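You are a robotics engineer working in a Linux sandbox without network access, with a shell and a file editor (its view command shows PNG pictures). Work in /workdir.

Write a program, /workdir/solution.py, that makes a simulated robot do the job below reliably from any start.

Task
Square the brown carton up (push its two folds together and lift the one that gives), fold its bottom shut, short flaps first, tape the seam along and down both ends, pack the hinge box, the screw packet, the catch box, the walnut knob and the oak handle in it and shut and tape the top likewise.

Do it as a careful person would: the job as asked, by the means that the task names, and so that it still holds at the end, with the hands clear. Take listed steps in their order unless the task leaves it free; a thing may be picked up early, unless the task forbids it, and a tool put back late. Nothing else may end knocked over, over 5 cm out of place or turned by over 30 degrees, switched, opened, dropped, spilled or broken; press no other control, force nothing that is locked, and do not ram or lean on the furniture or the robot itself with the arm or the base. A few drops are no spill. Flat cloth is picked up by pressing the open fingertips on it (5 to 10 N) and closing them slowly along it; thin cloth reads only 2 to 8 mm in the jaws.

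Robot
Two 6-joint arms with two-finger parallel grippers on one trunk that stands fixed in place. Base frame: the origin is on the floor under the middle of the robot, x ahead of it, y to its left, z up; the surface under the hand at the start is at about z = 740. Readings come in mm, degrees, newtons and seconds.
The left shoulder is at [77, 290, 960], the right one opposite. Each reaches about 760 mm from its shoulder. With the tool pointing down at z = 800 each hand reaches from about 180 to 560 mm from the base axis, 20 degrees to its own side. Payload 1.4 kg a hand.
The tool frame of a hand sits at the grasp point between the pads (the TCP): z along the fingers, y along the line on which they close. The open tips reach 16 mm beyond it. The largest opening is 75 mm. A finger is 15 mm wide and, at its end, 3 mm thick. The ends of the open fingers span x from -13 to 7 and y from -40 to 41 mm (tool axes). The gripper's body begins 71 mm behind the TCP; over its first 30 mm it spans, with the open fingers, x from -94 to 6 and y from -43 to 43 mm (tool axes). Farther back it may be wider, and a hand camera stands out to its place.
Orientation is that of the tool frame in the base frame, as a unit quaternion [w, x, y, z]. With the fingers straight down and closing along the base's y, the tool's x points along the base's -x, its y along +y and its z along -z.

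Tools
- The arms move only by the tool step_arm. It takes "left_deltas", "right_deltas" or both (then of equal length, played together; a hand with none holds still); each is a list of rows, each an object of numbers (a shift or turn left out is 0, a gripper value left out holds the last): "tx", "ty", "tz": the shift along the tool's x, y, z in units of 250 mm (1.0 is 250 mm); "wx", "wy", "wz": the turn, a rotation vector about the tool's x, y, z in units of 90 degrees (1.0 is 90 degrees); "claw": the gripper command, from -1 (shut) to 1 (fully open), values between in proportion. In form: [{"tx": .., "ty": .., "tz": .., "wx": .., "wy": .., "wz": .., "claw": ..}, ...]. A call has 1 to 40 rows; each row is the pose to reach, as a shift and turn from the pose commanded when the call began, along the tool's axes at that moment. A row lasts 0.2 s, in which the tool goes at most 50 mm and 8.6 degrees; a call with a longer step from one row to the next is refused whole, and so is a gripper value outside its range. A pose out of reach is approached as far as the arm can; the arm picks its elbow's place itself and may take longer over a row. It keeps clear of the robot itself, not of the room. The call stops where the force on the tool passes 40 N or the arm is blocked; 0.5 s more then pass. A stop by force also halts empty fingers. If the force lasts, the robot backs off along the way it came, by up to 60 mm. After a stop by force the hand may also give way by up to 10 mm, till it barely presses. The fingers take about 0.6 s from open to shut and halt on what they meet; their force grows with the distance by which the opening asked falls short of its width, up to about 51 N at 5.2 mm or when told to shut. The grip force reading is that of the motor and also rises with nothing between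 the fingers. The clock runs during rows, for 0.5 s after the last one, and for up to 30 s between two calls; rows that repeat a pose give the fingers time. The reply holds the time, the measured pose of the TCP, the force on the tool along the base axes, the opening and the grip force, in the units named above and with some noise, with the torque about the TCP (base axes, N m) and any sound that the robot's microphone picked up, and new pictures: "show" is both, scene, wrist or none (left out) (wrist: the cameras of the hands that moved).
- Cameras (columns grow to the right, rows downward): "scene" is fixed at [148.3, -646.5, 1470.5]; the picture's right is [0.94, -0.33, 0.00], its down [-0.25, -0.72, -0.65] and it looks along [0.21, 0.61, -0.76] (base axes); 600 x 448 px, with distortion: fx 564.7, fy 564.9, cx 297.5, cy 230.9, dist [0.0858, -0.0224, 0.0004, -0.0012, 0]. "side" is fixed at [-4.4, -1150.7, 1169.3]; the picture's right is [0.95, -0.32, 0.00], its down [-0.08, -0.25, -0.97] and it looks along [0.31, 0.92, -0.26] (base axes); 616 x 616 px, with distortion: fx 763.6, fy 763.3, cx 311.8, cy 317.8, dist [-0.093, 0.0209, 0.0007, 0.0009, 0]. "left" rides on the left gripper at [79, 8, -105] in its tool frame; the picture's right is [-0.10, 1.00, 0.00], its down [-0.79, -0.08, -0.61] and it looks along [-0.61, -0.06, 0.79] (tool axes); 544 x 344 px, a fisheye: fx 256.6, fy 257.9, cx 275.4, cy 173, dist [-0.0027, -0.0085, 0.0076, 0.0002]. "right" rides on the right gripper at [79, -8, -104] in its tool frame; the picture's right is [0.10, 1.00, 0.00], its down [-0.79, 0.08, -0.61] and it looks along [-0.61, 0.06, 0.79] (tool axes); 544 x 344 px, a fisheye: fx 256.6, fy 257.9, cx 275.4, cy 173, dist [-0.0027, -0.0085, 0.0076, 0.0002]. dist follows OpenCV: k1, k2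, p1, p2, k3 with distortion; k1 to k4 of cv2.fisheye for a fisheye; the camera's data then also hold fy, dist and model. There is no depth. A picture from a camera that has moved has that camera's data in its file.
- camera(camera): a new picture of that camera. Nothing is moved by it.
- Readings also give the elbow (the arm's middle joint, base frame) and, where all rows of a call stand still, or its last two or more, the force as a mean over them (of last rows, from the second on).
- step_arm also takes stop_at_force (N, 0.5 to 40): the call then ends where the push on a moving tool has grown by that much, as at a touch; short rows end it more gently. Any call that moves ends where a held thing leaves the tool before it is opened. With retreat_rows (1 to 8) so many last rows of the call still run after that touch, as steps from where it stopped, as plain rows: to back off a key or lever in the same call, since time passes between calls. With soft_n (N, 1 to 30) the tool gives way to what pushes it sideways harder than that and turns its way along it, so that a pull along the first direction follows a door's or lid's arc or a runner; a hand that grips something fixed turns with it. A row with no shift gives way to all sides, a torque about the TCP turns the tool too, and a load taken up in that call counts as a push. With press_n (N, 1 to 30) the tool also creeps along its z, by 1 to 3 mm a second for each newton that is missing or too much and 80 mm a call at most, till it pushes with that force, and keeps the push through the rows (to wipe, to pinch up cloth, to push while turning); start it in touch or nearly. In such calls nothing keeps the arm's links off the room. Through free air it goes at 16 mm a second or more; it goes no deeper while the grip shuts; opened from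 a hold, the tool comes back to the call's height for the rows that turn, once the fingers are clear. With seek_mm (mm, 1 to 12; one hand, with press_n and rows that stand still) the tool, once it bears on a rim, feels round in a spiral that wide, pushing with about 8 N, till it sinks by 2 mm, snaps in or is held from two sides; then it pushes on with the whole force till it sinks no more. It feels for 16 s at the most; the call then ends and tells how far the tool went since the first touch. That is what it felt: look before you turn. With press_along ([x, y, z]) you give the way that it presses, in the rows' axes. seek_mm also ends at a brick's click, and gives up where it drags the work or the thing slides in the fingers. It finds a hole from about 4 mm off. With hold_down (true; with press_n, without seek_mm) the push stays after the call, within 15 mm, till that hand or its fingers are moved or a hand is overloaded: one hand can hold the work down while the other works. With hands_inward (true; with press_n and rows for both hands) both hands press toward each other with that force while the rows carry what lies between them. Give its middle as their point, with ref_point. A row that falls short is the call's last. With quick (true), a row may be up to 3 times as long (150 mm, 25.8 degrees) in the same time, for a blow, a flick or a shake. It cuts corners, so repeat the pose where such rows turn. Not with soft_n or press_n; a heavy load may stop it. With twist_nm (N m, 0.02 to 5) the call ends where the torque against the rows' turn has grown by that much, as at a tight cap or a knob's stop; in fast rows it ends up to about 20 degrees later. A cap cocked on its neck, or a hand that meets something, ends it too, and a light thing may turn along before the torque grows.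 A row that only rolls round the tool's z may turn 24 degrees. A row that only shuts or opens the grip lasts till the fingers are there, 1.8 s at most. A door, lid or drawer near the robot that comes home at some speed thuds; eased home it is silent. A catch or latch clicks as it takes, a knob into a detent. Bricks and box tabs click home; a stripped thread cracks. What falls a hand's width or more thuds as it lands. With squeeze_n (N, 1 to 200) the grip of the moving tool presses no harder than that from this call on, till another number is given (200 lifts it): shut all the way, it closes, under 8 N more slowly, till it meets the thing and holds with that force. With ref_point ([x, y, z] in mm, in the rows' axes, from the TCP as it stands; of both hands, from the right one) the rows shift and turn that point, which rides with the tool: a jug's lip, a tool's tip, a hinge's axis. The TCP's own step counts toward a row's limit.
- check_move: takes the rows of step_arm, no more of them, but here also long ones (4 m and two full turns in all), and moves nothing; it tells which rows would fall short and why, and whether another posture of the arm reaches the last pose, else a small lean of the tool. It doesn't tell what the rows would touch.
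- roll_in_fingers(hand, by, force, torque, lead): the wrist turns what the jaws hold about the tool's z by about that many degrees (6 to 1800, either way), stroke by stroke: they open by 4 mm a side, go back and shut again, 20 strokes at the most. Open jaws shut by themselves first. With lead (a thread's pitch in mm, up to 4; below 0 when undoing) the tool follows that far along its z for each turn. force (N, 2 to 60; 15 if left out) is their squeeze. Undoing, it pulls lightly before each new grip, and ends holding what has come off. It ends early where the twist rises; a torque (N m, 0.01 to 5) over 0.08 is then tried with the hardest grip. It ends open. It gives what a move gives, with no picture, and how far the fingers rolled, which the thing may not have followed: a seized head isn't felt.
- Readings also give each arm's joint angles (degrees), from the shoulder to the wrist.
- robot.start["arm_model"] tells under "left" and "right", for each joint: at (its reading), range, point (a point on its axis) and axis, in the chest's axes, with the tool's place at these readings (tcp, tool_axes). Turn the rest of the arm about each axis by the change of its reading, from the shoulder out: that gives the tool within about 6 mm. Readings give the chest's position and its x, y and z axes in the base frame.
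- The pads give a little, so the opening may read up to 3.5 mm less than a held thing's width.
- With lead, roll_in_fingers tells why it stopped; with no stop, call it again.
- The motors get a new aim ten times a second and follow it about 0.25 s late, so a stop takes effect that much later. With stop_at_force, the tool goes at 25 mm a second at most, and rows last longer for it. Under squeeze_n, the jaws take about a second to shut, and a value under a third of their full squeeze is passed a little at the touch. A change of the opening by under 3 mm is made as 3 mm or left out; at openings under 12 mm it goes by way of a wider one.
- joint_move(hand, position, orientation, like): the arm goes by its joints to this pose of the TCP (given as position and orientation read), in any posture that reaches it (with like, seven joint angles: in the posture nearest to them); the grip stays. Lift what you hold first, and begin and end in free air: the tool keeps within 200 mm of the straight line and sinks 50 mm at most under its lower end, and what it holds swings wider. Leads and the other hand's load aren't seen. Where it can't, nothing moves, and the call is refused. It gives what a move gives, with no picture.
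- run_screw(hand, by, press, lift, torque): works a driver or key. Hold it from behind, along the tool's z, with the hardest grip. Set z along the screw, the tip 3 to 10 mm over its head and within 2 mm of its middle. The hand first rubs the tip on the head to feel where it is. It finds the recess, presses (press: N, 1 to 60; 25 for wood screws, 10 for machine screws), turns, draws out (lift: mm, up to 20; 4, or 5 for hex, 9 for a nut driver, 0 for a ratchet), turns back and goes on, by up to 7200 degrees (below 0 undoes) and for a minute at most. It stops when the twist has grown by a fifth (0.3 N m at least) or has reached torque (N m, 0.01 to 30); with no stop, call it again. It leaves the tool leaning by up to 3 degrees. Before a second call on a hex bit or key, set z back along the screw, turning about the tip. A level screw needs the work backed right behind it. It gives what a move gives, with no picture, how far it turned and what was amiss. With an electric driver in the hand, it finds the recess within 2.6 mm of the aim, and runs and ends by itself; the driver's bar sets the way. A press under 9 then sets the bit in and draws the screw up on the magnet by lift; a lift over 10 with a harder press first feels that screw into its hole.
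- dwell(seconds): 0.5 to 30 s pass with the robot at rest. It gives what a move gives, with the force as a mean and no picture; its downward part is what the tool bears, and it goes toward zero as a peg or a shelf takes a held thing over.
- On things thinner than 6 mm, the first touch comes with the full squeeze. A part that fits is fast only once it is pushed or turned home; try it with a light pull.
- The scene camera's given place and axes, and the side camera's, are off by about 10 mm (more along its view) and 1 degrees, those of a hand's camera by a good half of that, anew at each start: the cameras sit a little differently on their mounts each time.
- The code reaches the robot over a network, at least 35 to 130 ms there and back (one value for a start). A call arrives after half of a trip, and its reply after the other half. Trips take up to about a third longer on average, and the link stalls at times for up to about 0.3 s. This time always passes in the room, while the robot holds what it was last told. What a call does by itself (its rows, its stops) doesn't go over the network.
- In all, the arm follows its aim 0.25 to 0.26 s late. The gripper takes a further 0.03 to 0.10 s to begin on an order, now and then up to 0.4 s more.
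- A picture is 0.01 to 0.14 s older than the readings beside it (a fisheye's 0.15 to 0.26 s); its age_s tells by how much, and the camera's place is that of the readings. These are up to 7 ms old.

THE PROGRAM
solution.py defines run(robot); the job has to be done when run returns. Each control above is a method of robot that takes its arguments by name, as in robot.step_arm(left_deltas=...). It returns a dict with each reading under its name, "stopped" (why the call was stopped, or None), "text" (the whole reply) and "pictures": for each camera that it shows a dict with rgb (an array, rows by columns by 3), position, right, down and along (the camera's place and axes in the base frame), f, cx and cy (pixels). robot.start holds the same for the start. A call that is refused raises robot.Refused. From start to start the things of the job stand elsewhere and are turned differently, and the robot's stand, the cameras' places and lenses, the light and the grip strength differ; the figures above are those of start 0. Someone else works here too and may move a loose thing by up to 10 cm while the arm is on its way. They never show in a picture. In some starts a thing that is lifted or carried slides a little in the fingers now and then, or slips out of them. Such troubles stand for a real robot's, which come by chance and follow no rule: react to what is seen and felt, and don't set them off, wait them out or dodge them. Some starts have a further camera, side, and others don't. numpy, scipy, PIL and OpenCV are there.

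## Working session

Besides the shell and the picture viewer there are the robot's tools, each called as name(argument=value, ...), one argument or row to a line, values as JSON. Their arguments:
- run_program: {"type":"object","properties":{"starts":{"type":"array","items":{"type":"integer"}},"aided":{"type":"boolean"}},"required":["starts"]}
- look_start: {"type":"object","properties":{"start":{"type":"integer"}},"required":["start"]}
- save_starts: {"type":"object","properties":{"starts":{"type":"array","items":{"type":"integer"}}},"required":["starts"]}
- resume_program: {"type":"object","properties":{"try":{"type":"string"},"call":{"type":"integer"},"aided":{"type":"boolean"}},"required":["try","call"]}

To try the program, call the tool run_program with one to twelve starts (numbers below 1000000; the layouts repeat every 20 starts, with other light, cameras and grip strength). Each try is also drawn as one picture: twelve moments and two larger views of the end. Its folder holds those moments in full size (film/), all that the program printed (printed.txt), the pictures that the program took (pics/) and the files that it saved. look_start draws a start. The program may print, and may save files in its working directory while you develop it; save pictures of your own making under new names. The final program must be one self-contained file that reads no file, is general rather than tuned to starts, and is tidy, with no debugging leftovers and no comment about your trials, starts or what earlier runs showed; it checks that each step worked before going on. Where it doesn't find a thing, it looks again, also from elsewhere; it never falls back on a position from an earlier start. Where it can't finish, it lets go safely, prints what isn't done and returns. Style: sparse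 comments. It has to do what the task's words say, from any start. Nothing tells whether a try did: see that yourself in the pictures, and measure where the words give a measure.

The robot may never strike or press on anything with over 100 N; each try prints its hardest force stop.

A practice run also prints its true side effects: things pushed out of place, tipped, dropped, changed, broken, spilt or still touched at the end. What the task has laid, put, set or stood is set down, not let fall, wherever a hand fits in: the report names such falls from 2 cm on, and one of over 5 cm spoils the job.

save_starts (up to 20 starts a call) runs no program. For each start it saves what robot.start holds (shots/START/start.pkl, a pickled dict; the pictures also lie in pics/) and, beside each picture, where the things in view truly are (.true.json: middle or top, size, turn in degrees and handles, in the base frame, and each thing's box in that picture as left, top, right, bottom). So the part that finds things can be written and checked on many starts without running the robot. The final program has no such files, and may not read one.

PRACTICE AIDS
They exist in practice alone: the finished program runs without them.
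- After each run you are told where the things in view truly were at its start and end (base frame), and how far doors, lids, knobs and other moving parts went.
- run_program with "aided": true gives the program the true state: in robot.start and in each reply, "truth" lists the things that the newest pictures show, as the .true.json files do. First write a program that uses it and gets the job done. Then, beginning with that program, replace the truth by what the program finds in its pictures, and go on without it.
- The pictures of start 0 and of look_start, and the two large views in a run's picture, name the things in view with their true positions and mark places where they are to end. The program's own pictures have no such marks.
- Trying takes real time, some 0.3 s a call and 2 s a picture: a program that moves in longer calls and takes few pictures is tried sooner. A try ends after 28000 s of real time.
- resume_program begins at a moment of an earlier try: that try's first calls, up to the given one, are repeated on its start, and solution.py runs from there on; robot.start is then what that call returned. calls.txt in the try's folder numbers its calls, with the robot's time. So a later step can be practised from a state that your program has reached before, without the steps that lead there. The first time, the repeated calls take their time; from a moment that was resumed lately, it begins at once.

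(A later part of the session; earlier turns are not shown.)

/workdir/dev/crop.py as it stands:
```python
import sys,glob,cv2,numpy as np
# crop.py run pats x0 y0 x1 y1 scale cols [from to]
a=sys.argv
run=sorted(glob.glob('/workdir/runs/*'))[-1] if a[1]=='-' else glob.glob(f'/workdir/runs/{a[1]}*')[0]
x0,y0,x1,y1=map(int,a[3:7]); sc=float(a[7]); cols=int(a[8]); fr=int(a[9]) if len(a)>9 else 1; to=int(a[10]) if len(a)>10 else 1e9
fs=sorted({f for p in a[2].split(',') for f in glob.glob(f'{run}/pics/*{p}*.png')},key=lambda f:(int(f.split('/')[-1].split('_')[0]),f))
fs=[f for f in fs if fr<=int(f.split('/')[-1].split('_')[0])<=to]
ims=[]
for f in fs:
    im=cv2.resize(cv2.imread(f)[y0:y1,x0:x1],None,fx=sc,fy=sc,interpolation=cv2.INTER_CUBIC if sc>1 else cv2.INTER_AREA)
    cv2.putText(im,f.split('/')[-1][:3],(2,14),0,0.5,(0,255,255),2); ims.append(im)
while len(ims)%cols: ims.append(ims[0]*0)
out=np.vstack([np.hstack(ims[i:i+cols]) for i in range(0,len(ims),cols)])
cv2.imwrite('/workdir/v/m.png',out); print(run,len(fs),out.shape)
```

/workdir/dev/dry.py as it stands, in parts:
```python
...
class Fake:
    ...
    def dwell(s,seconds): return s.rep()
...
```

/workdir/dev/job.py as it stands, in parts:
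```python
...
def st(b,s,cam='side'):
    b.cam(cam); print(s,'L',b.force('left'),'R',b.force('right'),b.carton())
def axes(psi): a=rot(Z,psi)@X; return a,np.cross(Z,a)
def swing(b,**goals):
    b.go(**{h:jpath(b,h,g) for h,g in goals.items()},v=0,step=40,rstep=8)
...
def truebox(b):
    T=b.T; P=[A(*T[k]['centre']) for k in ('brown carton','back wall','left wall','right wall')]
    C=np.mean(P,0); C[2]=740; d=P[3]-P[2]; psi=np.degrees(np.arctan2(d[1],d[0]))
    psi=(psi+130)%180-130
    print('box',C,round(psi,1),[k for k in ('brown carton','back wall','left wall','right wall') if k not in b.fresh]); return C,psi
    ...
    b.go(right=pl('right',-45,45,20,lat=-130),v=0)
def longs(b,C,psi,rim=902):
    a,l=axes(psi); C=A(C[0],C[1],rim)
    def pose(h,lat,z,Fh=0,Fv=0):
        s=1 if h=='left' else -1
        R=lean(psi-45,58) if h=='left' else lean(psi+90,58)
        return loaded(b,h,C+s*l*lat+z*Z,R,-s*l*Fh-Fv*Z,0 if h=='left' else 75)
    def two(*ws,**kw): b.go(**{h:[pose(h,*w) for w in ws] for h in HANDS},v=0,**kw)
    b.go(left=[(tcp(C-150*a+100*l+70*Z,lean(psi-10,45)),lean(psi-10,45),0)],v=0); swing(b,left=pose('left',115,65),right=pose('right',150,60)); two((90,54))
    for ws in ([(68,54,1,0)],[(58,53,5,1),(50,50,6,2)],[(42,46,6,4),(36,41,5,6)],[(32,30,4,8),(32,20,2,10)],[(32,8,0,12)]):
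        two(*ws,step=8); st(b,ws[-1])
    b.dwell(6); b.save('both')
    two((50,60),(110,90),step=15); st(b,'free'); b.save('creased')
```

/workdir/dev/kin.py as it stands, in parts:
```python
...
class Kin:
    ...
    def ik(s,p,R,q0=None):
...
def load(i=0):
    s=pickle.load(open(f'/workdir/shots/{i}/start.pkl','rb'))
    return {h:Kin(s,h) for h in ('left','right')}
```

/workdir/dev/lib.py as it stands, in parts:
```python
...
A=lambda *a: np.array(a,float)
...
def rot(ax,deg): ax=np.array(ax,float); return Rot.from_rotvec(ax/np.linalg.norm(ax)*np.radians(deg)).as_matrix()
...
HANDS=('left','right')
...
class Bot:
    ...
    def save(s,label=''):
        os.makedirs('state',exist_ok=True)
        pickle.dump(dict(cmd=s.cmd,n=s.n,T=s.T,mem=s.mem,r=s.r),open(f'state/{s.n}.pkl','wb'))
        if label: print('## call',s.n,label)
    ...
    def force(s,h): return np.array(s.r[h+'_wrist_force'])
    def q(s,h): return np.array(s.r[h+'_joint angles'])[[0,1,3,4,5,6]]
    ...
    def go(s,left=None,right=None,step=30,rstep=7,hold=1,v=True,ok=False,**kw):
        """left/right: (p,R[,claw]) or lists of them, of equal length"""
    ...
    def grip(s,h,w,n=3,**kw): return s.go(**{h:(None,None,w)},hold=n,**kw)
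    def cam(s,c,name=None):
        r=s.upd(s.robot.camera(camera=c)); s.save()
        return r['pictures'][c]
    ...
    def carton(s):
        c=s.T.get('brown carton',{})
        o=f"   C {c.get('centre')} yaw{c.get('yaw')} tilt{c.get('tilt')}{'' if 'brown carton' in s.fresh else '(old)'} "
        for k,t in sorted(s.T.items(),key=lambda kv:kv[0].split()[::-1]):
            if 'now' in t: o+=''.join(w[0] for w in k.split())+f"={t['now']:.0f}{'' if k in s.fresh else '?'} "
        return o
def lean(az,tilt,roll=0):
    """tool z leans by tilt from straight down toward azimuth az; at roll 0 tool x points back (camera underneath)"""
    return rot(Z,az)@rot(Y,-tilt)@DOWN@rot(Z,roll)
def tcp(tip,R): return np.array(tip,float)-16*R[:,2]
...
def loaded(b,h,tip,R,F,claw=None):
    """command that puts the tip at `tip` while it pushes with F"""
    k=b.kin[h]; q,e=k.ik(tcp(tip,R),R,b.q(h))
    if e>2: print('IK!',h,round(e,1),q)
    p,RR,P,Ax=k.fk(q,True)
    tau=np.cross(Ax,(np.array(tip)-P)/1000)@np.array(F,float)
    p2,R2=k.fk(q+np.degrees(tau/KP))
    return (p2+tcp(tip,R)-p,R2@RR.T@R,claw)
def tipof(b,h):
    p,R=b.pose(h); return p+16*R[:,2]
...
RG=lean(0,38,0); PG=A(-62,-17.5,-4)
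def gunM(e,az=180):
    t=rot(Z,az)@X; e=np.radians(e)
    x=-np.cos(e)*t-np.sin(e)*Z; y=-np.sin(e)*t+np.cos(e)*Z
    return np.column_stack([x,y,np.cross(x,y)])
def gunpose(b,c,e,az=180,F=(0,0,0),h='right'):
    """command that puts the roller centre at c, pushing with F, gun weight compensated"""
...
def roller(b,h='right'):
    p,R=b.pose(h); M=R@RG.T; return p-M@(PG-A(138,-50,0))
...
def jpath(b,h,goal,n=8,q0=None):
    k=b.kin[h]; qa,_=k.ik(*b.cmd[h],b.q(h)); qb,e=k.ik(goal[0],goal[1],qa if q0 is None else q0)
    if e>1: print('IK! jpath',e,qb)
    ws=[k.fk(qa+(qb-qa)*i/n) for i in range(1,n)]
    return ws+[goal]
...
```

View /workdir/v/m.png

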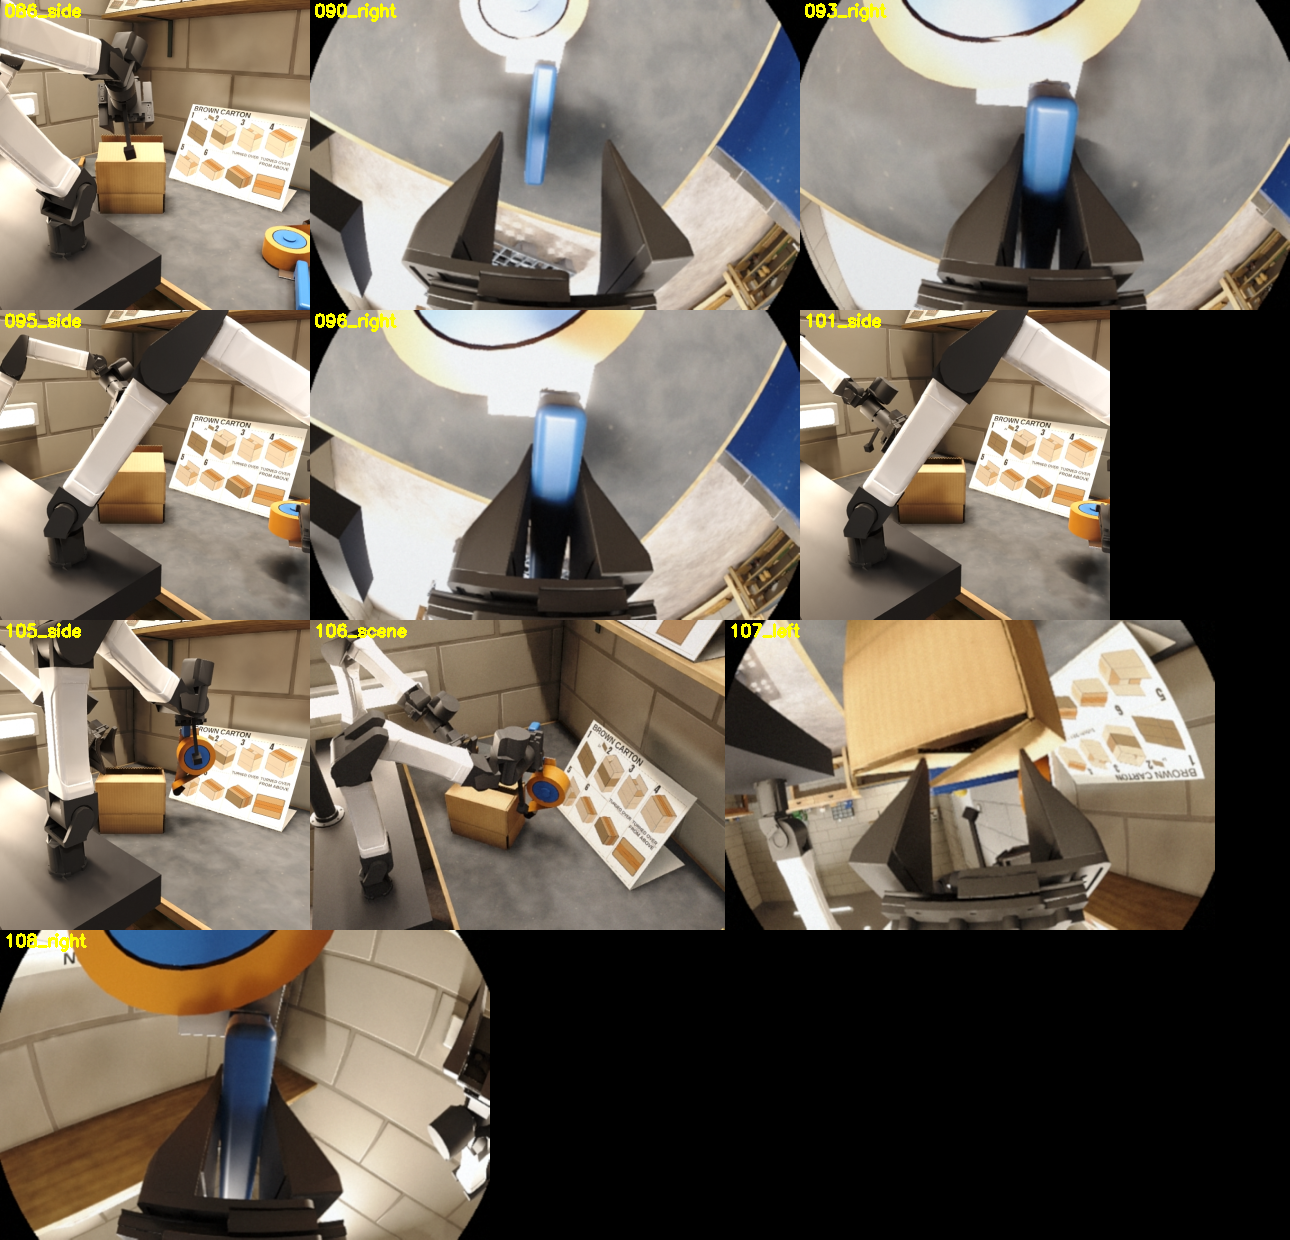

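```bash
cd /workdir; python - <<'EOF'
s=open('dev/job.py').read(); s=s[:s.index('def longs')]
s+='''def rel(p,C,psi): a,l=axes(psi); d=p-C; return A(d@a,d@l,d[2])
def longs(b,C,psi,rim=902):
    a,l=axes(psi); C=A(C[0],C[1],rim)
    def pose(h,lat,z,Fh=0,Fv=0):
        s=1 if h=='left' else -1
        R=lean(psi-50,58) if h=='left' else lean(psi+90,58)
        return loaded(b,h,C+s*l*lat+z*Z,R,-s*l*Fh-Fv*Z,0 if h=='left' else 75)
    def two(*ws,**kw): b.go(**{h:[pose(h,*w) for w in ws] for h in HANDS},v=0,**kw)
    R=lean(psi-10,45); b.go(left=(tcp(C-150*a+100*l+70*Z,R),R,0),v=0)
    swing(b,left=pose('left',115,60),right=pose('right',150,60)); two((90,52))
    for ws in ([(68,52,1,0)],[(58,51,5,1),(50,48,6,2)],[(40,44,6,4),(33,39,5,6)],[(27,28,4,8),(24,18,2,10)],[(23,6,0,12)]):
        two(*ws,step=8); b.cam('side'); print(ws[-1],*[rel(tipof(b,h),C,psi) for h in HANDS],b.carton()[:75])
    b.dwell(6); b.save('both')
    two((45,55),(100,75),step=15); st(b,'free'); b.save('creased')
'''
open('dev/job.py','w').write(s)
EOF
cat > solution.py <<'EOF'
import sys; sys.path.insert(0,'/workdir/dev')
import lib
from job import *
lib.RG=RG=lean(0,8,180); lib.PG=PG=A(-55,-17.5,-6)
@guard
def run(robot):
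    b=Bot(robot,('049_start1',49)); longs(b,A(405,-84.2),-43.7); C,psi=truebox(b); C[2]=902; a,l=axes(psi)
    def s(t): b.cam('side'); print(t,'L',rel(tipof(b,'left'),C,psi),b.force('left'),'R',rel(roller(b),C,psi),b.force('right'),b.carton()[:75])
    G=rot(Z,22); p=A(438,-567,769)+G@PG; R=G@RG
    b.go(right=(A(290,-330,960),lean(30,40),60),v=0)
    b.go(right=jpath(b,'right',(p+A(0,0,120),R)),v=0)
    b.go(right=(p,R,60),step=15,v=0); b.grip('right',0,squeeze_n=200,v=0)
    b.go(right=(p+A(0,0,120),R),v=0); b.save('gun')
    RL=lean(psi,45)
    def hold(z,F,W): return loaded(b,'left',C-62*a+z*Z,RL,-F*Z,W)
    swing(b,left=hold(90,0,50)); b.go(left=hold(50,0,50),v=0)
    b.go(left=[hold(28,4,50),hold(15,10,44),hold(5,18,40)],step=8,v=0); s('held'); b.save('straddle')
    g=lambda u,z,e=60,Fa=0,Fz=0,lat=0: gunpose(b,C+u*a+z*Z+lat*l,e,psi+180,-Fa*a-Fz*Z)
    b.go(right=jpath(b,'right',g(150,-20,90,lat=-90)),v=0); b.go(right=g(135,-50,90),v=0); s('over'); b.save('over')
    b.go(right=[g(108,-50,90,Fa=6)],step=8,v=0); s('press'); b.cam('scene'); b.save('press')
    b.go(right=[g(108,-25,90,Fa=6)],step=8,v=0); s('up'); 
    b.go(right=[g(108,-5,88,Fa=6)],step=8,v=0); s('up'); b.save('rim')
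    b.go(right=[g(104,10,84,Fa=4),g(97,19,80,Fa=2,Fz=2),g(85,17,76,Fa=2,Fz=8)],step=8,v=0); s('top'); b.cam('scene')
    b.go(right=[g(50,15,72,Fa=3,Fz=12)],step=8,v=0); s('top'); b.cam('scene'); b.cam('left'); b.save('top')
EOF
python dev/dry.py | cut -c1-150 | grep -i -E "infea|ik!|abort|error|call"
```

```text
## call 63 both
## call 65 creased
## call 70 gun
## call 74 straddle
## call 77 over
## call 80 press
## call 84 rim
## call 91 top
```

resume_program(
  try="049_start1",
  call=49,
  aided=true,
)

```text
start 1: the program ran to its end; ended at 166 s after 42 calls; force stops 0; side effects: fit carton front bottom is still touched; fit gun is still touched; picture: runs/051_start1/film.png
truly, at the start (base frame, mm): brown carton middle [423.0, -116.0, 742.0], turned -93.0 degrees; hinge box middle [612.0, 183.0, 761.0], turned -51.0 degrees; brown carton inside top [381.0, -114.0, 808.0], turned -93.0 degrees; screw packet middle [549.0, 113.0, 763.0], turned -40.0 degrees; catch box middle [477.0, 187.0, 759.0], turned -47.0 degrees; walnut knob middle [535.0, 262.0, 765.0], turned -135.0 degrees; oak handle middle [441.0, 288.0, 760.0], turned -129.0 degrees; brown carton front bottom flap middle [342.0, -112.0, 742.0], turned to 0.0 degrees (shut 90.0, open 0.0); brown carton left bottom flap middle [347.0, -82.0, 748.0], turned to 0.0 degrees (shut 90.0, open 0.0); brown carton back bottom flap middle [335.0, -241.0, 750.0], turned to 0.0 degrees (shut 90.0, open 0.0); brown carton left wall middle [424.0, -86.0, 748.0], turned to 2.0 degrees (shut 90.0, open 0.0); brown carton back wall middle [417.0, -245.0, 750.0], turned to 178.0 degrees (shut 90.0, open 0.0); brown carton right bottom flap middle [338.0, -272.0, 744.0], turned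 to -0.0 degrees (shut 90.0, open 0.0); brown carton right wall middle [415.0, -276.0, 744.0], turned to 2.0 degrees (shut 90.0, open 0.0); brown carton left top flap middle [502.0, -89.0, 748.0], turned to 0.0 degrees (shut 90.0, open 0.0); brown carton front top flap middle [504.0, -120.0, 742.0], turned to 0.0 degrees (shut 90.0, open 0.0)
truly, at the end (base frame, mm): brown carton middle [353.0, -129.0, 854.0], turned -45.0 degrees; hinge box middle [612.0, 183.0, 761.0], turned -51.0 degrees; brown carton inside top [400.0, -82.0, 896.0], turned -45.0 degrees; screw packet middle [549.0, 113.0, 763.0], turned -40.0 degrees; catch box middle [477.0, 187.0, 759.0], turned -47.0 degrees; walnut knob middle [535.0, 262.0, 765.0], turned -135.0 degrees; oak handle middle [441.0, 288.0, 760.0], turned -129.0 degrees; brown carton left bottom flap middle [356.0, -39.0, 892.0], turned to 100.7 degrees (shut 90.0, open 0.0); brown carton left wall middle [334.0, -15.0, 854.0], turned to 87.1 degrees (shut 90.0, open 0.0); brown carton front bottom flap middle [376.0, -105.0, 902.0], turned to 90.7 degrees (shut 90.0, open 0.0); blue tape gun middle [433.0, -114.0, 1066.0], turned -32.0 degrees; brown carton back bottom flap middle [428.0, -63.0, 902.0], turned to 89.9 degrees (shut 90.0, open 0.0); brown carton back wall middle [452.0, -39.0, 854.0], turned to 92.9 degrees (shut 90.0, open 0.0); brown carton right bottom flap middle [448.0, -129.0, 894.0], turned to 97.6 degrees (shut 90.0, open 0.0); brown carton left top flap middle [335.0, -16.0, 776.0], turned to 0.9 degrees (shut 90.0, open 0.0); brown carton front top flap middle [353.0, -128.0, 773.0], turned to 1.1 degrees (shut 90.0, open 0.0)
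truly, parts that move: brown carton front bottom flap turns from 90 (shut) to 0 (open) degrees: 0 at the start, 0 to 90.7 on the way, 90.7 at the end; brown carton left bottom flap turns from 90 (shut) to 0 (open) degrees: 0 at the start, 0 to 162.4 on the way, 100.7 at the end; brown carton back bottom flap turns from 90 (shut) to 0 (open) degrees: 0 at the start, -2.4 to 90.6 on the way, 89.9 at the end; brown carton left wall turns from 90 (shut) to 0 (open) degrees: 2 at the start, 2 to 91.3 on the way, 87.1 at the end; brown carton back wall turns from 90 (shut) to 0 (open) degrees: 178 at the start, 88.7 to 178 on the way, 92.9 at the end; brown carton right bottom flap turns from 90 (shut) to 0 (open) degrees: -0 at the start, -0 to 164.1 on the way, 97.6 at the end; brown carton right wall turns from 90 (shut) to 0 (open) degrees: 2 at the start, 2 to 91.3 on the way, 87.1 at the end; brown carton left top flap turns from 90 (shut) to 0 (open) degrees: 0 at the start, 0 to 1 on the way, 0.9 at the end
 6, 2) [-1.6 47.5 49. ] [ -2.8 -49.8  46.5]    C [353.0, -132.0, 854.0] yaw-44.0 tilt90 bbf=19 fbf=20 lbf=97 rbf=98 btf
(33, 39, 5, 6) [-1.6 32.  39.3] [ -2.3 -34.5  35.7]    C [353.0, -133.0, 854.0] yaw-44.0 tilt90 bbf=40 fbf=40 lbf=97 rbf=98 btf
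(24, 18, 2, 10) [-4.  23.9 12.8] [ -2.7 -27.3  10. ]    C [351.0, -134.0, 854.0] yaw-44.0 tilt90 bbf=82 fbf=72 lbf=97 rbf=98 btf
(23, 6, 0, 12) [ 1.3 25.6  5.3] [ -5.  -31.1  -5.8]    C [354.0, -131.0, 854.0] yaw-44.0 tilt90 bbf=91 fbf=90 lbf=97 rbf=98 btf
## call 63 both
free L [-2.1  0.5 -1.2] R [ 1.   0.3 -0.6]    C [354.0, -131.0, 854.0] yaw-44.0 tilt90 bbf=53 fbf=52 lbf=97 rbf=98 btf=2 ftf=-0 ltf=1? rtf=-0? bw=93 lw=87 rw=87 
## call 65 creased
box [402.5 -85.5 740. ] -44.2 []
## call 70 gun
held L [-71.3   0.9  -1.8] [-2.1  2.5 20.5] R [ 457.8 -218.4  -26.2] [ 0.1 -0.2 -5.4]    C [353.0, -128.0, 854.0] yaw-45.0 tilt90 bbf=87 fbf=91 lbf=97 rbf=98 btf
## call 74 straddle
over L [-71.2   0.9  -1.6] [-2.4  2.2 19.5] R [133.3  -0.2 -50.6] [ 1.4 -0.8 -2.8]    C [353.0, -128.0, 854.0] yaw-45.0 tilt90 bbf=87 fbf=91 lbf=97 rbf=98 btf
## call 77 over
press L [-71.3   0.8  -1.7] [-2.   3.  20.9] R [ 98.9  -3.9 -55.7] [ 2.1 -4.  -5.2]    C [353.0, -128.0, 854.0] yaw-45.0 tilt90 bbf=87 fbf=91 lbf=97 rbf=98 btf
## call 80 press
81 go r p[ 503.3 -176.4 1062.1] e[ 13.3 -14.1  -9.1] er[-5.5 -4.3 -3.9] F[ 3.6 -2.4 -4.9] o21.8 g49.7 q[  2   1 120 -18  46  -8] heard: rip
up L [-71.3   0.8  -1.7] [-2.1  3.5 21.2] R [ 98.6  -5.3 -31.9] [ 3.6 -2.4 -4.9]    C [353.0, -128.0, 854.0] yaw-45.0 tilt90 bbf=87 fbf=91 lbf=97 rbf=98 btf
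83 go r p[ 498.8 -171.2 1083.6] e[ 13.3 -13.6  -9. ] er[-5.5 -4.  -4.2] F[ 4.  -3.4 -4.1] o21.8 g49.3 q[  3  -2 118 -14  48  -9] heard: rip
up L [-71.3   0.8  -1.7] [-2.6  3.  19.7] R [ 98.5  -4.7 -11.6] [ 4.  -3.4 -4.1]    C [353.0, -128.0, 854.0] yaw-45.0 tilt90 bbf=87 fbf=91 lbf=97 rbf=98 btf
## call 84 rim
85 go r p[ 449.7 -124.4 1105.4] e[ 3.5  1.6 11.3] er[-0.5 -4.1  0.1] F[ 1.  -0.3  4. ] o21.8 g50.1 q[ 14 -14 124 -10  60 -18] heard: rip
top L [-71.1   0.3  -1.6] [-1.3  2.7 20.1] R [69.8 -5.5  8.1] [ 1.  -0.3  4. ]    C [353.0, -129.0, 854.0] yaw-45.0 tilt90 bbf=90 fbf=91 lbf=98 rbf=98 btf
88 go r p[ 414.4  -91.  1100.9] e[13.4  1.9 32.5] er[  0.6 -10.6   0.1] F[ 1.9 -0.1  5.3] o21.8 g50.6 q[ 24 -19 130 -11  70 -20] heard: rip, rip
top L [-71.1   0.   -1.8] [-3.5  2.8 20.1] R [35.4 -4.6  4.7] [ 1.9 -0.1  5.3]    C [353.0, -129.0, 854.0] yaw-45.0 tilt90 bbf=90 fbf=91 lbf=101 rbf=98 bt
## call 91 top
```

```bash
cd /workdir; ls runs/051*/pics | tail -12 | tr '\n' ' '; python dev/crop.py - side 150 220 450 470 1.0 4 95
```

```text
108_side.json 108_side.png 110_side.json 110_side.png 111_scene.json 111_scene.png 113_side.json 113_side.png 114_scene.json 114_scene.png 115_left.json 115_left.png /workdir/runs/051_start1 7 (500, 1200, 3)
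```

View /workdir/v/m.png

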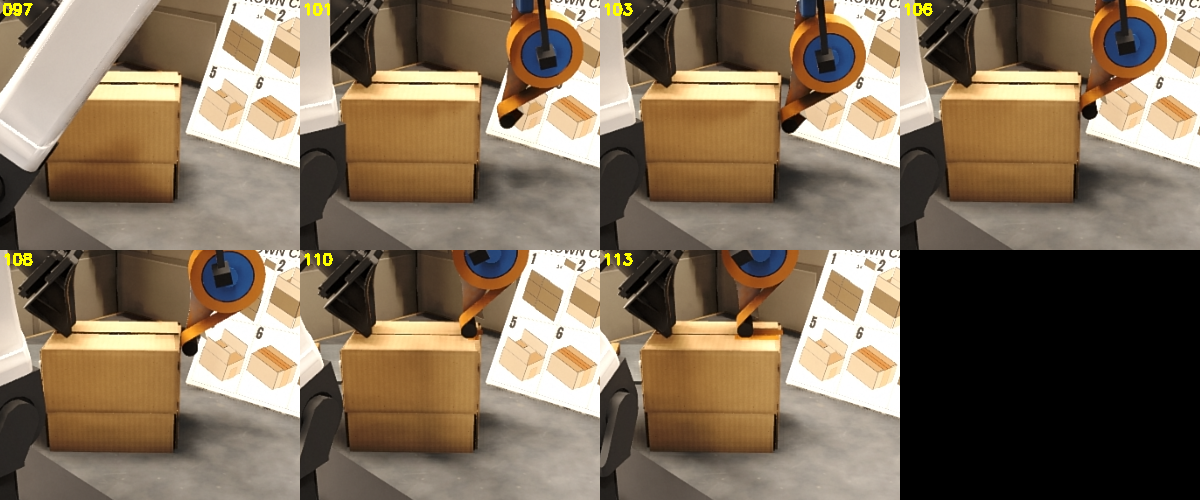

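```bash
cd /workdir; cat > solution.py <<'EOF'
import sys; sys.path.insert(0,'/workdir/dev')
import lib
from job import *
lib.RG=RG=lean(0,8,180); lib.PG=PG=A(-55,-17.5,-6)
@guard
def run(robot):
    b=Bot(robot,('051_start1',91)); C=A(402.5,-84,902); psi=-44.2; a,l=axes(psi)
    def s(t): b.cam('side'); print(t,'L',rel(tipof(b,'left'),C,psi),b.force('left'),'R',rel(roller(b),C,psi),b.force('right'),b.carton()[:75])
    g=lambda u,z,e=60,Fa=0,Fz=0,lat=0: gunpose(b,C+u*a+z*Z+lat*l,e,psi+180,-Fa*a-Fz*Z)
    RL=lean(psi,45); R2=lean(psi-48,58)
    hold=lambda u,lat,z,F,R,W=0: loaded(b,'left',C+u*a+lat*l+z*Z,R,-F*Z,W)
    b.go(left=[hold(-70,0,0,0,RL,40),hold(-75,20,30,0,RL,40),hold(-40,110,40,0,lean(psi-25,55)),hold(30,90,40,0,R2),hold(30,48,25,0,R2)],v=0); s('aside')
    b.go(left=hold(30,48,4,12,R2),step=8,v=0); s('hold2'); b.save('hold2')
    b.go(right=[g(0,10,60,3,10),g(-40,10,48,3,10)],step=10,v=0); s('mid')
    b.go(right=[g(-80,10,34,3,10)],step=10,v=0); s('end'); b.cam('scene'); b.save('end')
    b.go(right=[g(-95,8,28,2,6),g(-106,0,24,0,4),g(-108,-15,22,-4,3)],step=6,v=0); s('round')
    b.go(right=[g(-108,-48,22,-5,3)],step=8,v=0); s('down'); b.cam('scene'); b.save('down')
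    for e in (32,42,50):
        b.go(right=[g(-108,-48,e,-6,1)],rstep=4,v=0); s(e)
    b.go(right=[g(-135,-55,45)],step=8,v=0); s('off'); b.cam('scene')
EOF
python dev/dry.py | cut -c1-150 | grep -i -E "infea|ik!|abort|error|call|go"
```

```text
92 go l [458. -57. 935.] q[ 31  36  79  27  42 -44] 
94 go l [448. -38. 887.] q[ 31  39  83  28  46 -44] 
## call 95 hold2
96 go r [ 292.   30. 1060.] q[ 67 -16 138 -23 114 -31] 
98 go r [ 239.   86. 1040.] q[ 83  -1 137 -40 131 -43] 
## call 100 end
101 go r [215. 103. 991.] q[ 91  18 135 -58 145 -66] 
103 go r [217. 100. 957.] q[ 91  25 136 -65 146 -67] 
## call 105 down
106 go r [234.  81. 987.] q[ 87  14 139 -55 143 -60] 
108 go r [ 253.   63. 1010.] q[ 83   4 140 -45 138 -50] 
110 go r [ 270.   47. 1026.] q[ 78  -4 141 -39 132 -43] 
112 go r [ 230.   94. 1017.] q[ 86   5 137 -47 136 -42] 
```

resume_program(
  try="051_start1",
  call=91,
  aided=true,
)

```text
start 1: the program ran to its end; ended at 192 s after 23 calls; force stops 0; side effects: fit carton back bottom is still touched; fit gun is still touched; picture: runs/052_start1/film.png
truly, at the start (base frame, mm): brown carton middle [423.0, -116.0, 742.0], turned -93.0 degrees; hinge box middle [612.0, 183.0, 761.0], turned -51.0 degrees; brown carton inside top [381.0, -114.0, 808.0], turned -93.0 degrees; screw packet middle [549.0, 113.0, 763.0], turned -40.0 degrees; catch box middle [477.0, 187.0, 759.0], turned -47.0 degrees; walnut knob middle [535.0, 262.0, 765.0], turned -135.0 degrees; oak handle middle [441.0, 288.0, 760.0], turned -129.0 degrees; brown carton front bottom flap middle [342.0, -112.0, 742.0], turned to 0.0 degrees (shut 90.0, open 0.0); brown carton left bottom flap middle [347.0, -82.0, 748.0], turned to 0.0 degrees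 (shut 90.0, open 0.0); brown carton back bottom flap middle [335.0, -241.0, 750.0], turned to 0.0 degrees (shut 90.0, open 0.0); brown carton left wall middle [424.0, -86.0, 748.0], turned to 2.0 degrees (shut 90.0, open 0.0); brown carton back wall middle [417.0, -245.0, 750.0], turned to 178.0 degrees (shut 90.0, open 0.0); brown carton right bottom flap middle [338.0, -272.0, 744.0], turned to -0.0 degrees (shut 90.0, open 0.0); brown carton right wall middle [415.0, -276.0, 744.0], turned to 2.0 degrees (shut 90.0, open 0.0); brown carton left top flap middle [502.0, -89.0, 748.0], turned to 0.0 degrees (shut 90.0, open 0.0); brown carton front top flap middle [504.0, -120.0, 742.0], turned to 0.0 degrees (shut 90.0, open 0.0)
truly, at the end (base frame, mm): brown carton middle [356.0, -142.0, 854.0], turned -40.0 degrees; hinge box middle [612.0, 183.0, 761.0], turned -51.0 degrees; brown carton inside top [400.0, -91.0, 896.0], turned -40.0 degrees; screw packet middle [549.0, 113.0, 763.0], turned -40.0 degrees; catch box middle [477.0, 187.0, 759.0], turned -47.0 degrees; oak handle middle [441.0, 288.0, 760.0], turned -129.0 degrees; brown carton back bottom flap middle [426.0, -70.0, 902.0], turned to 89.9 degrees (shut 90.0, open 0.0); brown carton back wall middle [448.0, -45.0, 854.0], turned to 92.9 degrees (shut 90.0, open 0.0); brown carton right bottom flap middle [452.0, -134.0, 894.0], turned to 97.5 degrees (shut 90.0, open 0.0); blue tape gun middle [252.0, 58.0, 978.0], turned -39.0 degrees; brown carton front bottom flap middle [378.0, -117.0, 902.0], turned to 90.7 degrees (shut 90.0, open 0.0); brown carton right wall middle [476.0, -156.0, 854.0], turned to 87.1 degrees (shut 90.0, open 0.0); brown carton left bottom flap middle [352.0, -53.0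, 892.0], turned to 100.3 degrees (shut 90.0, open 0.0); brown carton back top flap middle [447.0, -45.0, 773.0], turned to 1.3 degrees (shut 90.0, open 0.0); brown carton left wall middle [328.0, -31.0, 854.0], turned to 87.1 degrees (shut 90.0, open 0.0); brown carton right top flap middle [476.0, -156.0, 777.0], turned to -0.0 degrees (shut 90.0, open 0.0)
truly, parts that move: brown carton front bottom flap turns from 90 (shut) to 0 (open) degrees: 0 at the start, 0 to 90.7 on the way, 90.7 at the end; brown carton left bottom flap turns from 90 (shut) to 0 (open) degrees: 0 at the start, 0 to 100.7 on the way, 100.3 at the end; brown carton back bottom flap turns from 90 (shut) to 0 (open) degrees: 0 at the start, -2.4 to 90.6 on the way, 89.9 at the end; brown carton left wall turns from 90 (shut) to 0 (open) degrees: 2 at the start, 2 to 87.6 on the way, 87.1 at the end; brown carton back wall turns from 90 (shut) to 0 (open) degrees: 178 at the start, 92.4 to 178 on the way, 92.9 at the end; brown carton right bottom flap turns from 90 (shut) to 0 (open) degrees: -0 at the start, -0 to 97.7 on the way, 97.5 at the end; brown carton right wall turns from 90 (shut) to 0 (open) degrees: 2 at the start, 2 to 87.6 on the way, 87.1 at the end; brown carton left top flap turns from 90 (shut) to 0 (open) degrees: 0 at the start, 0 to 1 on the way, 0.9 at the end
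aside L [30.1 46.6 24.1] [ 3.  -1.  -0.3] R [36.  -5.6  4.8] [ 0.4 -0.6  7. ]    C [353.0, -129.0, 854.0] yaw-45.0 tilt90 bbf=90 fbf=91 lbf=101 rbf=98 bt
hold2 L [32.5 50.2  4.8] [-1.1  0.4 13.1] R [36.2 -5.7  4.8] [0.5 0.6 5. ]    C [353.0, -129.0, 854.0] yaw-45.0 tilt90 bbf=90 fbf=91 lbf=101 rbf=98 bt
## call 95 hold2
96 go r p[ 296.3   27.1 1073.8] e[ 4.1 -2.4 13.9] er[-2.  -6.1 -0.1] F[ 0.4 -1.6  5.2] o21.8 g49.7 q[ 68 -16 139 -26 115 -38] heard: rip, rip, rip
mid L [32.5 50.2  4.8] [-0.6  0.1 12.6] R [-52.1   4.1   4.4] [ 0.4 -1.6  5.2]    C [354.0, -128.0, 854.0] yaw-45.0 tilt90 bbf=90 fbf=91 lbf=101 rbf=98 bt
98 go r p[ 240.2   82.6 1042.9] e[ 1.3 -3.5  3.3] er[-5.9 -6.2 -0.1] F[-0.8 -1.2  6.5] o21.8 g50.3 q[ 84   0 137 -42 132 -52] heard: rip, rip
end L [32.4 50.1  4.8] [-1.1  0.7 11.7] R [-92.6   7.3   3.9] [-0.8 -1.2  6.5]    C [354.0, -128.0, 854.0] yaw-45.0 tilt90 bbf=90 fbf=91 lbf=101 rbf=98 bt
## call 100 end
round L [32.5 50.1  4.9] [-1.2  0.8 12.4] R [-109.    -6.7  -28.6] [-1.3  0.6 -3. ]    C [354.0, -128.0, 854.0] yaw-45.0 tilt90 bbf=90 fbf=91 lbf=101 rbf=98 bt
down L [32.5 50.1  4.9] [-0.3 -0.4 12.6] R [-108.6   -5.8  -59.9] [-2.9  1.9 -2.8]    C [354.0, -128.0, 854.0] yaw-45.0 tilt90 bbf=90 fbf=91 lbf=101 rbf=98 bt
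## call 105 down
32 L [32.5 50.1  4.9] [-0.7  0.8 12.8] R [-99.8 -10.3 -51.5] [-2.4  4.4 -4.7]    C [356.0, -142.0, 854.0] yaw-40.0 tilt90 bbf=90 fbf=91 lbf=101 rbf=98 bt
42 L [32.5 50.1  4.9] [-0.6  0.5 12.8] R [-98.2  -8.2 -50.3] [-3.3  4.2 -5.2]    C [356.0, -142.0, 854.0] yaw-40.0 tilt90 bbf=90 fbf=91 lbf=101 rbf=98 bt
50 L [32.5 50.1  4.9] [-0.6  0.6 12.5] R [-97.2  -6.4 -51.3] [-3.   4.7 -4. ]    C [356.0, -142.0, 854.0] yaw-40.0 tilt90 bbf=90 fbf=91 lbf=101 rbf=98 bt
off L [32.4 50.   4.9] [ 0.3 -0.6 13.2] R [-137.3   -1.7  -60.1] [ 1.1 -1.3 -3.5]    C [356.0, -142.0, 854.0] yaw-40.0 tilt90 bbf=90 fbf=91 lbf=100 rbf=98 bt
```

```bash
cd /workdir; ls runs | tail -2; python dev/crop.py - side 100 200 450 470 0.9 4 116
```

```text
051_start1
052_start1
/workdir/runs/052_start1 10 (729, 1260, 3)
```

View /workdir/v/m.png

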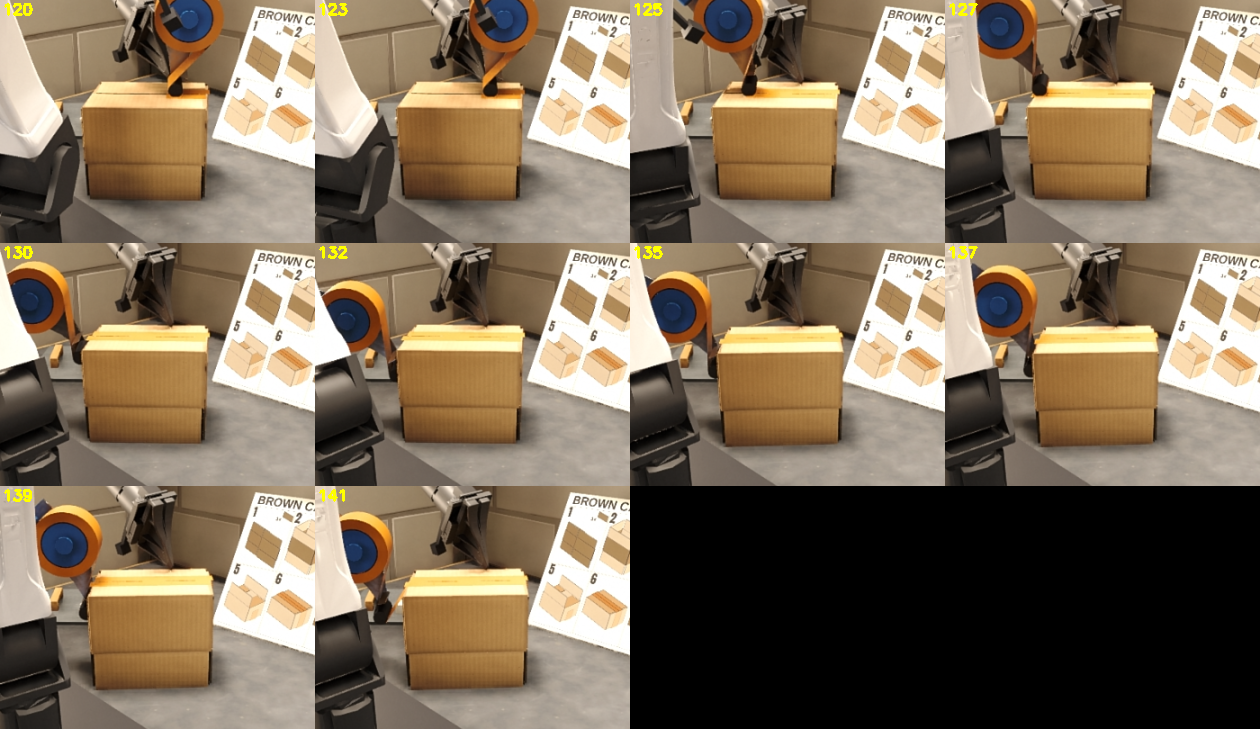

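```bash
cd /workdir; python dev/crop.py - side 110 240 250 380 2.6 3 130
```

```text
/workdir/runs/052_start1 6 (728, 1092, 3)
```

View /workdir/v/m.png

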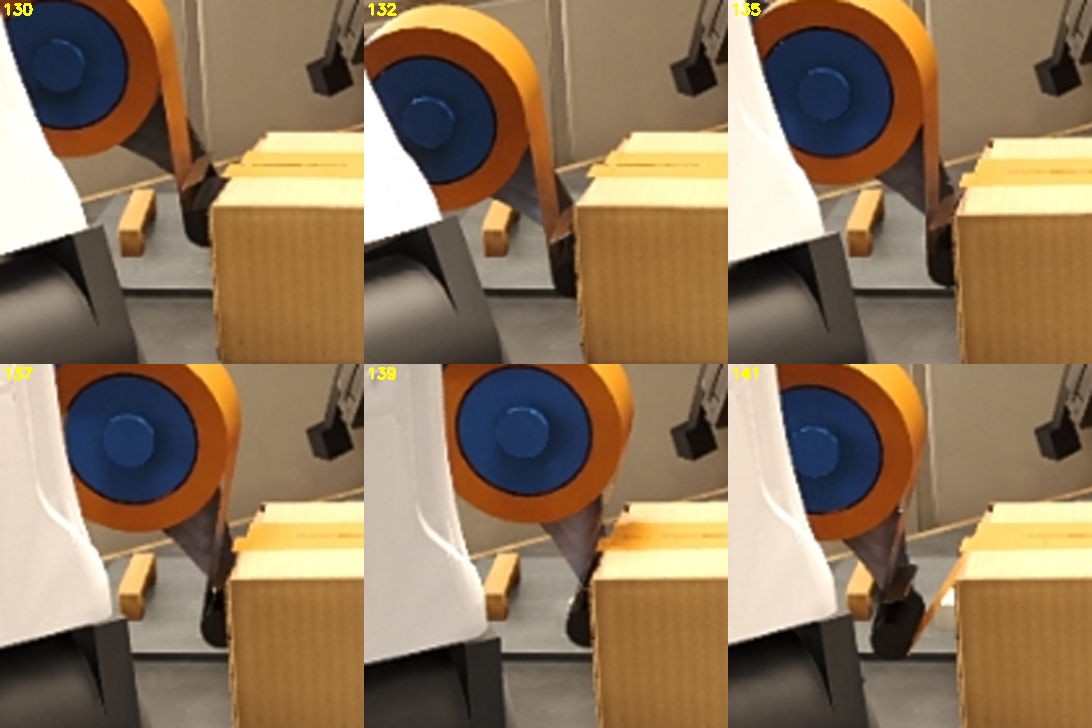

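```bash
cd /workdir; python - <<'EOF'
import cv2,numpy as np
f=lambda r,n,x,y: cv2.resize(cv2.imread(f'runs/{r}_start1/pics/{n}_side.png')[y:y+80,x:x+70],None,fx=4.5,fy=4.5,interpolation=cv2.INTER_LANCZOS4)
im=np.hstack([f('051','101',340,290),f('052','127',165,240),f('052','132',160,290),f('052','141',145,290)])
im=(255*(im/255.)**0.6).astype(np.uint8); cv2.imwrite('v/m.png',im)
import sys; sys.path.insert(0,'dev')
import lib; from job import *
K=load(0); PG=A(-55,-17.5,-6)
for C,psi in ((A(402,-85,902),-44),(A(402,-85,838),-44),(A(402,-85,902),-30),(A(402,-85,902),-60),(A(440,-130,902),-44)):
  for tilt in (8,25):
    o=''
    for u,z,e in ((108,-50,90),(-108,-50,20),(-108,-50,10),(-108,-50,0),(-108,-50,-15)):
        M=gunM(e,psi+180); q,er=K['right'].ik(C+u*axes(psi)[0]+z*Z+M@(PG-A(138,-50,0)),M@lean(0,tilt,180)); o+=f'{q.round().astype(int)}'
    print(C,psi,tilt,o)
EOF
```

```text
[402. -85. 902.] -44 8 [  1   3 124 -25  46  -8][ 92  27 136 -69 143 -67][ 93  39 133 -79 145 -78][ 95  50 129 -89 147 -90][  94   67  121 -102  146 -108]
[402. -85. 902.] -44 25 [  4   5 105  12  53 -21][ 93  28 121 -35 159 -49][ 95  40 119 -55 163 -67][ 96  54 115 -79 165 -90][  96   77  102 -110  163 -124]
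[402. -85. 838.] -44 8 [  1  10 132 -41  46  -8][ 92  42 135 -83 143 -67][ 93  54 129 -90 145 -78][ 95  65 122 -97 147 -90][  94   81  111 -106  146 -108]
[402. -85. 838.] -44 25 [  4   8 117  -3  53 -21][ 93  39 122 -47 159 -49][ 95  52 117 -65 163 -67][ 96  67 109 -87 165 -90][  96   90   90 -112  163 -124]
[402. -85. 902.] -30 8 [  2  13 111 -19  33 -13][ 97  16 157 -80 134 -68][100  33 154 -95 137 -79][ 101   48  150 -108  139  -90][ 101   69  141 -123  139 -107]
[402. -85. 902.] -30 25 [  5  16  90  23  42 -31][100  14 144 -51 152 -56][103  31 143 -73 157 -71][104  48 139 -97 159 -90][ 104   73  126 -126  157 -119]
[402. -85. 902.] -60 8 [  3 -10 136 -27  64  -4][ 85  40 111 -55 152 -65][ 86  49 106 -63 154 -77][ 87  59 102 -71 155 -90][  87   73   94  -82  154 -109]
[402. -85. 902.] -60 25 [  6  -7 118   6  68 -11][ 85  44  88  -5 166 -36][ 86  53  87 -25 170 -56][ 87  66  84 -60 172 -90][  87   91   62  -99  169 -138]
[ 440. -130.  902.] -44 8 [ -6  11 114 -22  39 -10][ 84  22 147 -75 136 -67][ 87  35 144 -87 139 -79][ 88  48 140 -98 140 -90][  88   67  132 -112  140 -107]
[ 440. -130.  902.] -44 25 [ -3  14  94  17  47 -26][ 87  21 133 -46 153 -55][ 89  35 132 -66 158 -71][ 91  51 128 -88 160 -90][  90   73  116 -116  158 -119]
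```

View /workdir/v/m.png

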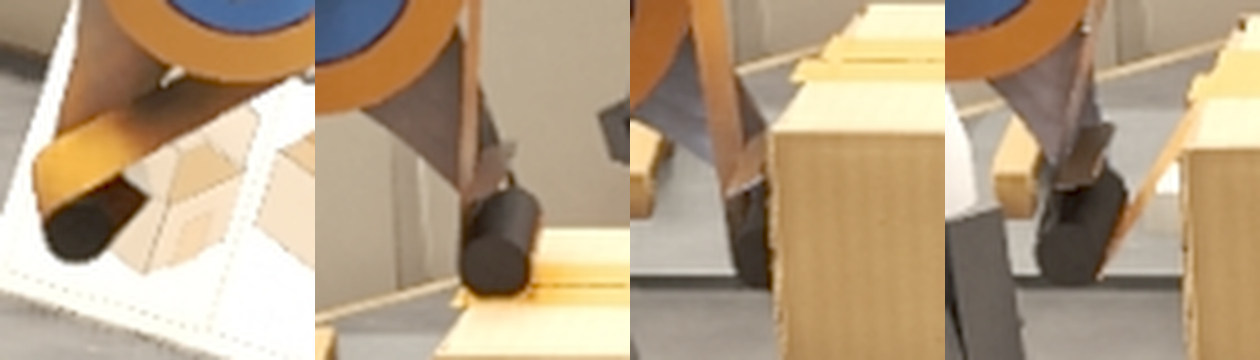

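```bash
cd /workdir; cat > solution.py <<'EOF'
import sys; sys.path.insert(0,'/workdir/dev')
import lib
from job import *
lib.RG=RG=lean(0,8,180); lib.PG=PG=A(-55,-17.5,-6)
@guard
def run(robot):
    b=Bot(robot,('052_start1',100)); C=A(402.5,-84,902); psi=-44.2; a,l=axes(psi)
    def s(t): b.cam('side'); print(t,'R',rel(roller(b),C,psi),b.force('right'),b.carton()[:45])
    g=lambda u,z,e=60,Fa=0,Fz=0,lat=0: gunpose(b,C+u*a+z*Z+lat*l,e,psi+180,-Fa*a-Fz*Z)
    R2=lean(psi-48,58)
    hold=lambda u,lat,z,F,R,W=0: loaded(b,'left',C+u*a+lat*l+z*Z,R,-F*Z,W)
    b.go(left=[hold(30,48,5,0,R2),hold(30,48,20,0,R2),hold(40,5,20,0,R2)],v=0)
    b.go(left=hold(40,5,4,16,R2),step=8,v=0); b.save('hold3')
    for ph in (30,60,90):
        t=np.radians(ph); b.go(right=g(-95.5-12.5*np.sin(t),-8+12.5*np.cos(t),30-ph/9,-9*np.sin(t),9*np.cos(t)+1),step=5,v=0); s(ph)
    b.save('round')
    for z in (-25,-42,-58):
        b.go(right=g(-108,z,20,-9,1),step=8,v=0); s(z)
    b.save('down')
    for e in (35,48,58,66):
        b.go(right=[g(-108,-58,e,-8,1)],rstep=4,v=0); s(e)
    b.go(right=[g(-140,-60,55)],step=8,v=0); s('off')
EOF
python dev/dry.py | cut -c1-150 | grep -i -E "infea|ik!|abort|error|call"
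```

```text
## call 102 hold3
## call 108 round
## call 114 down
```

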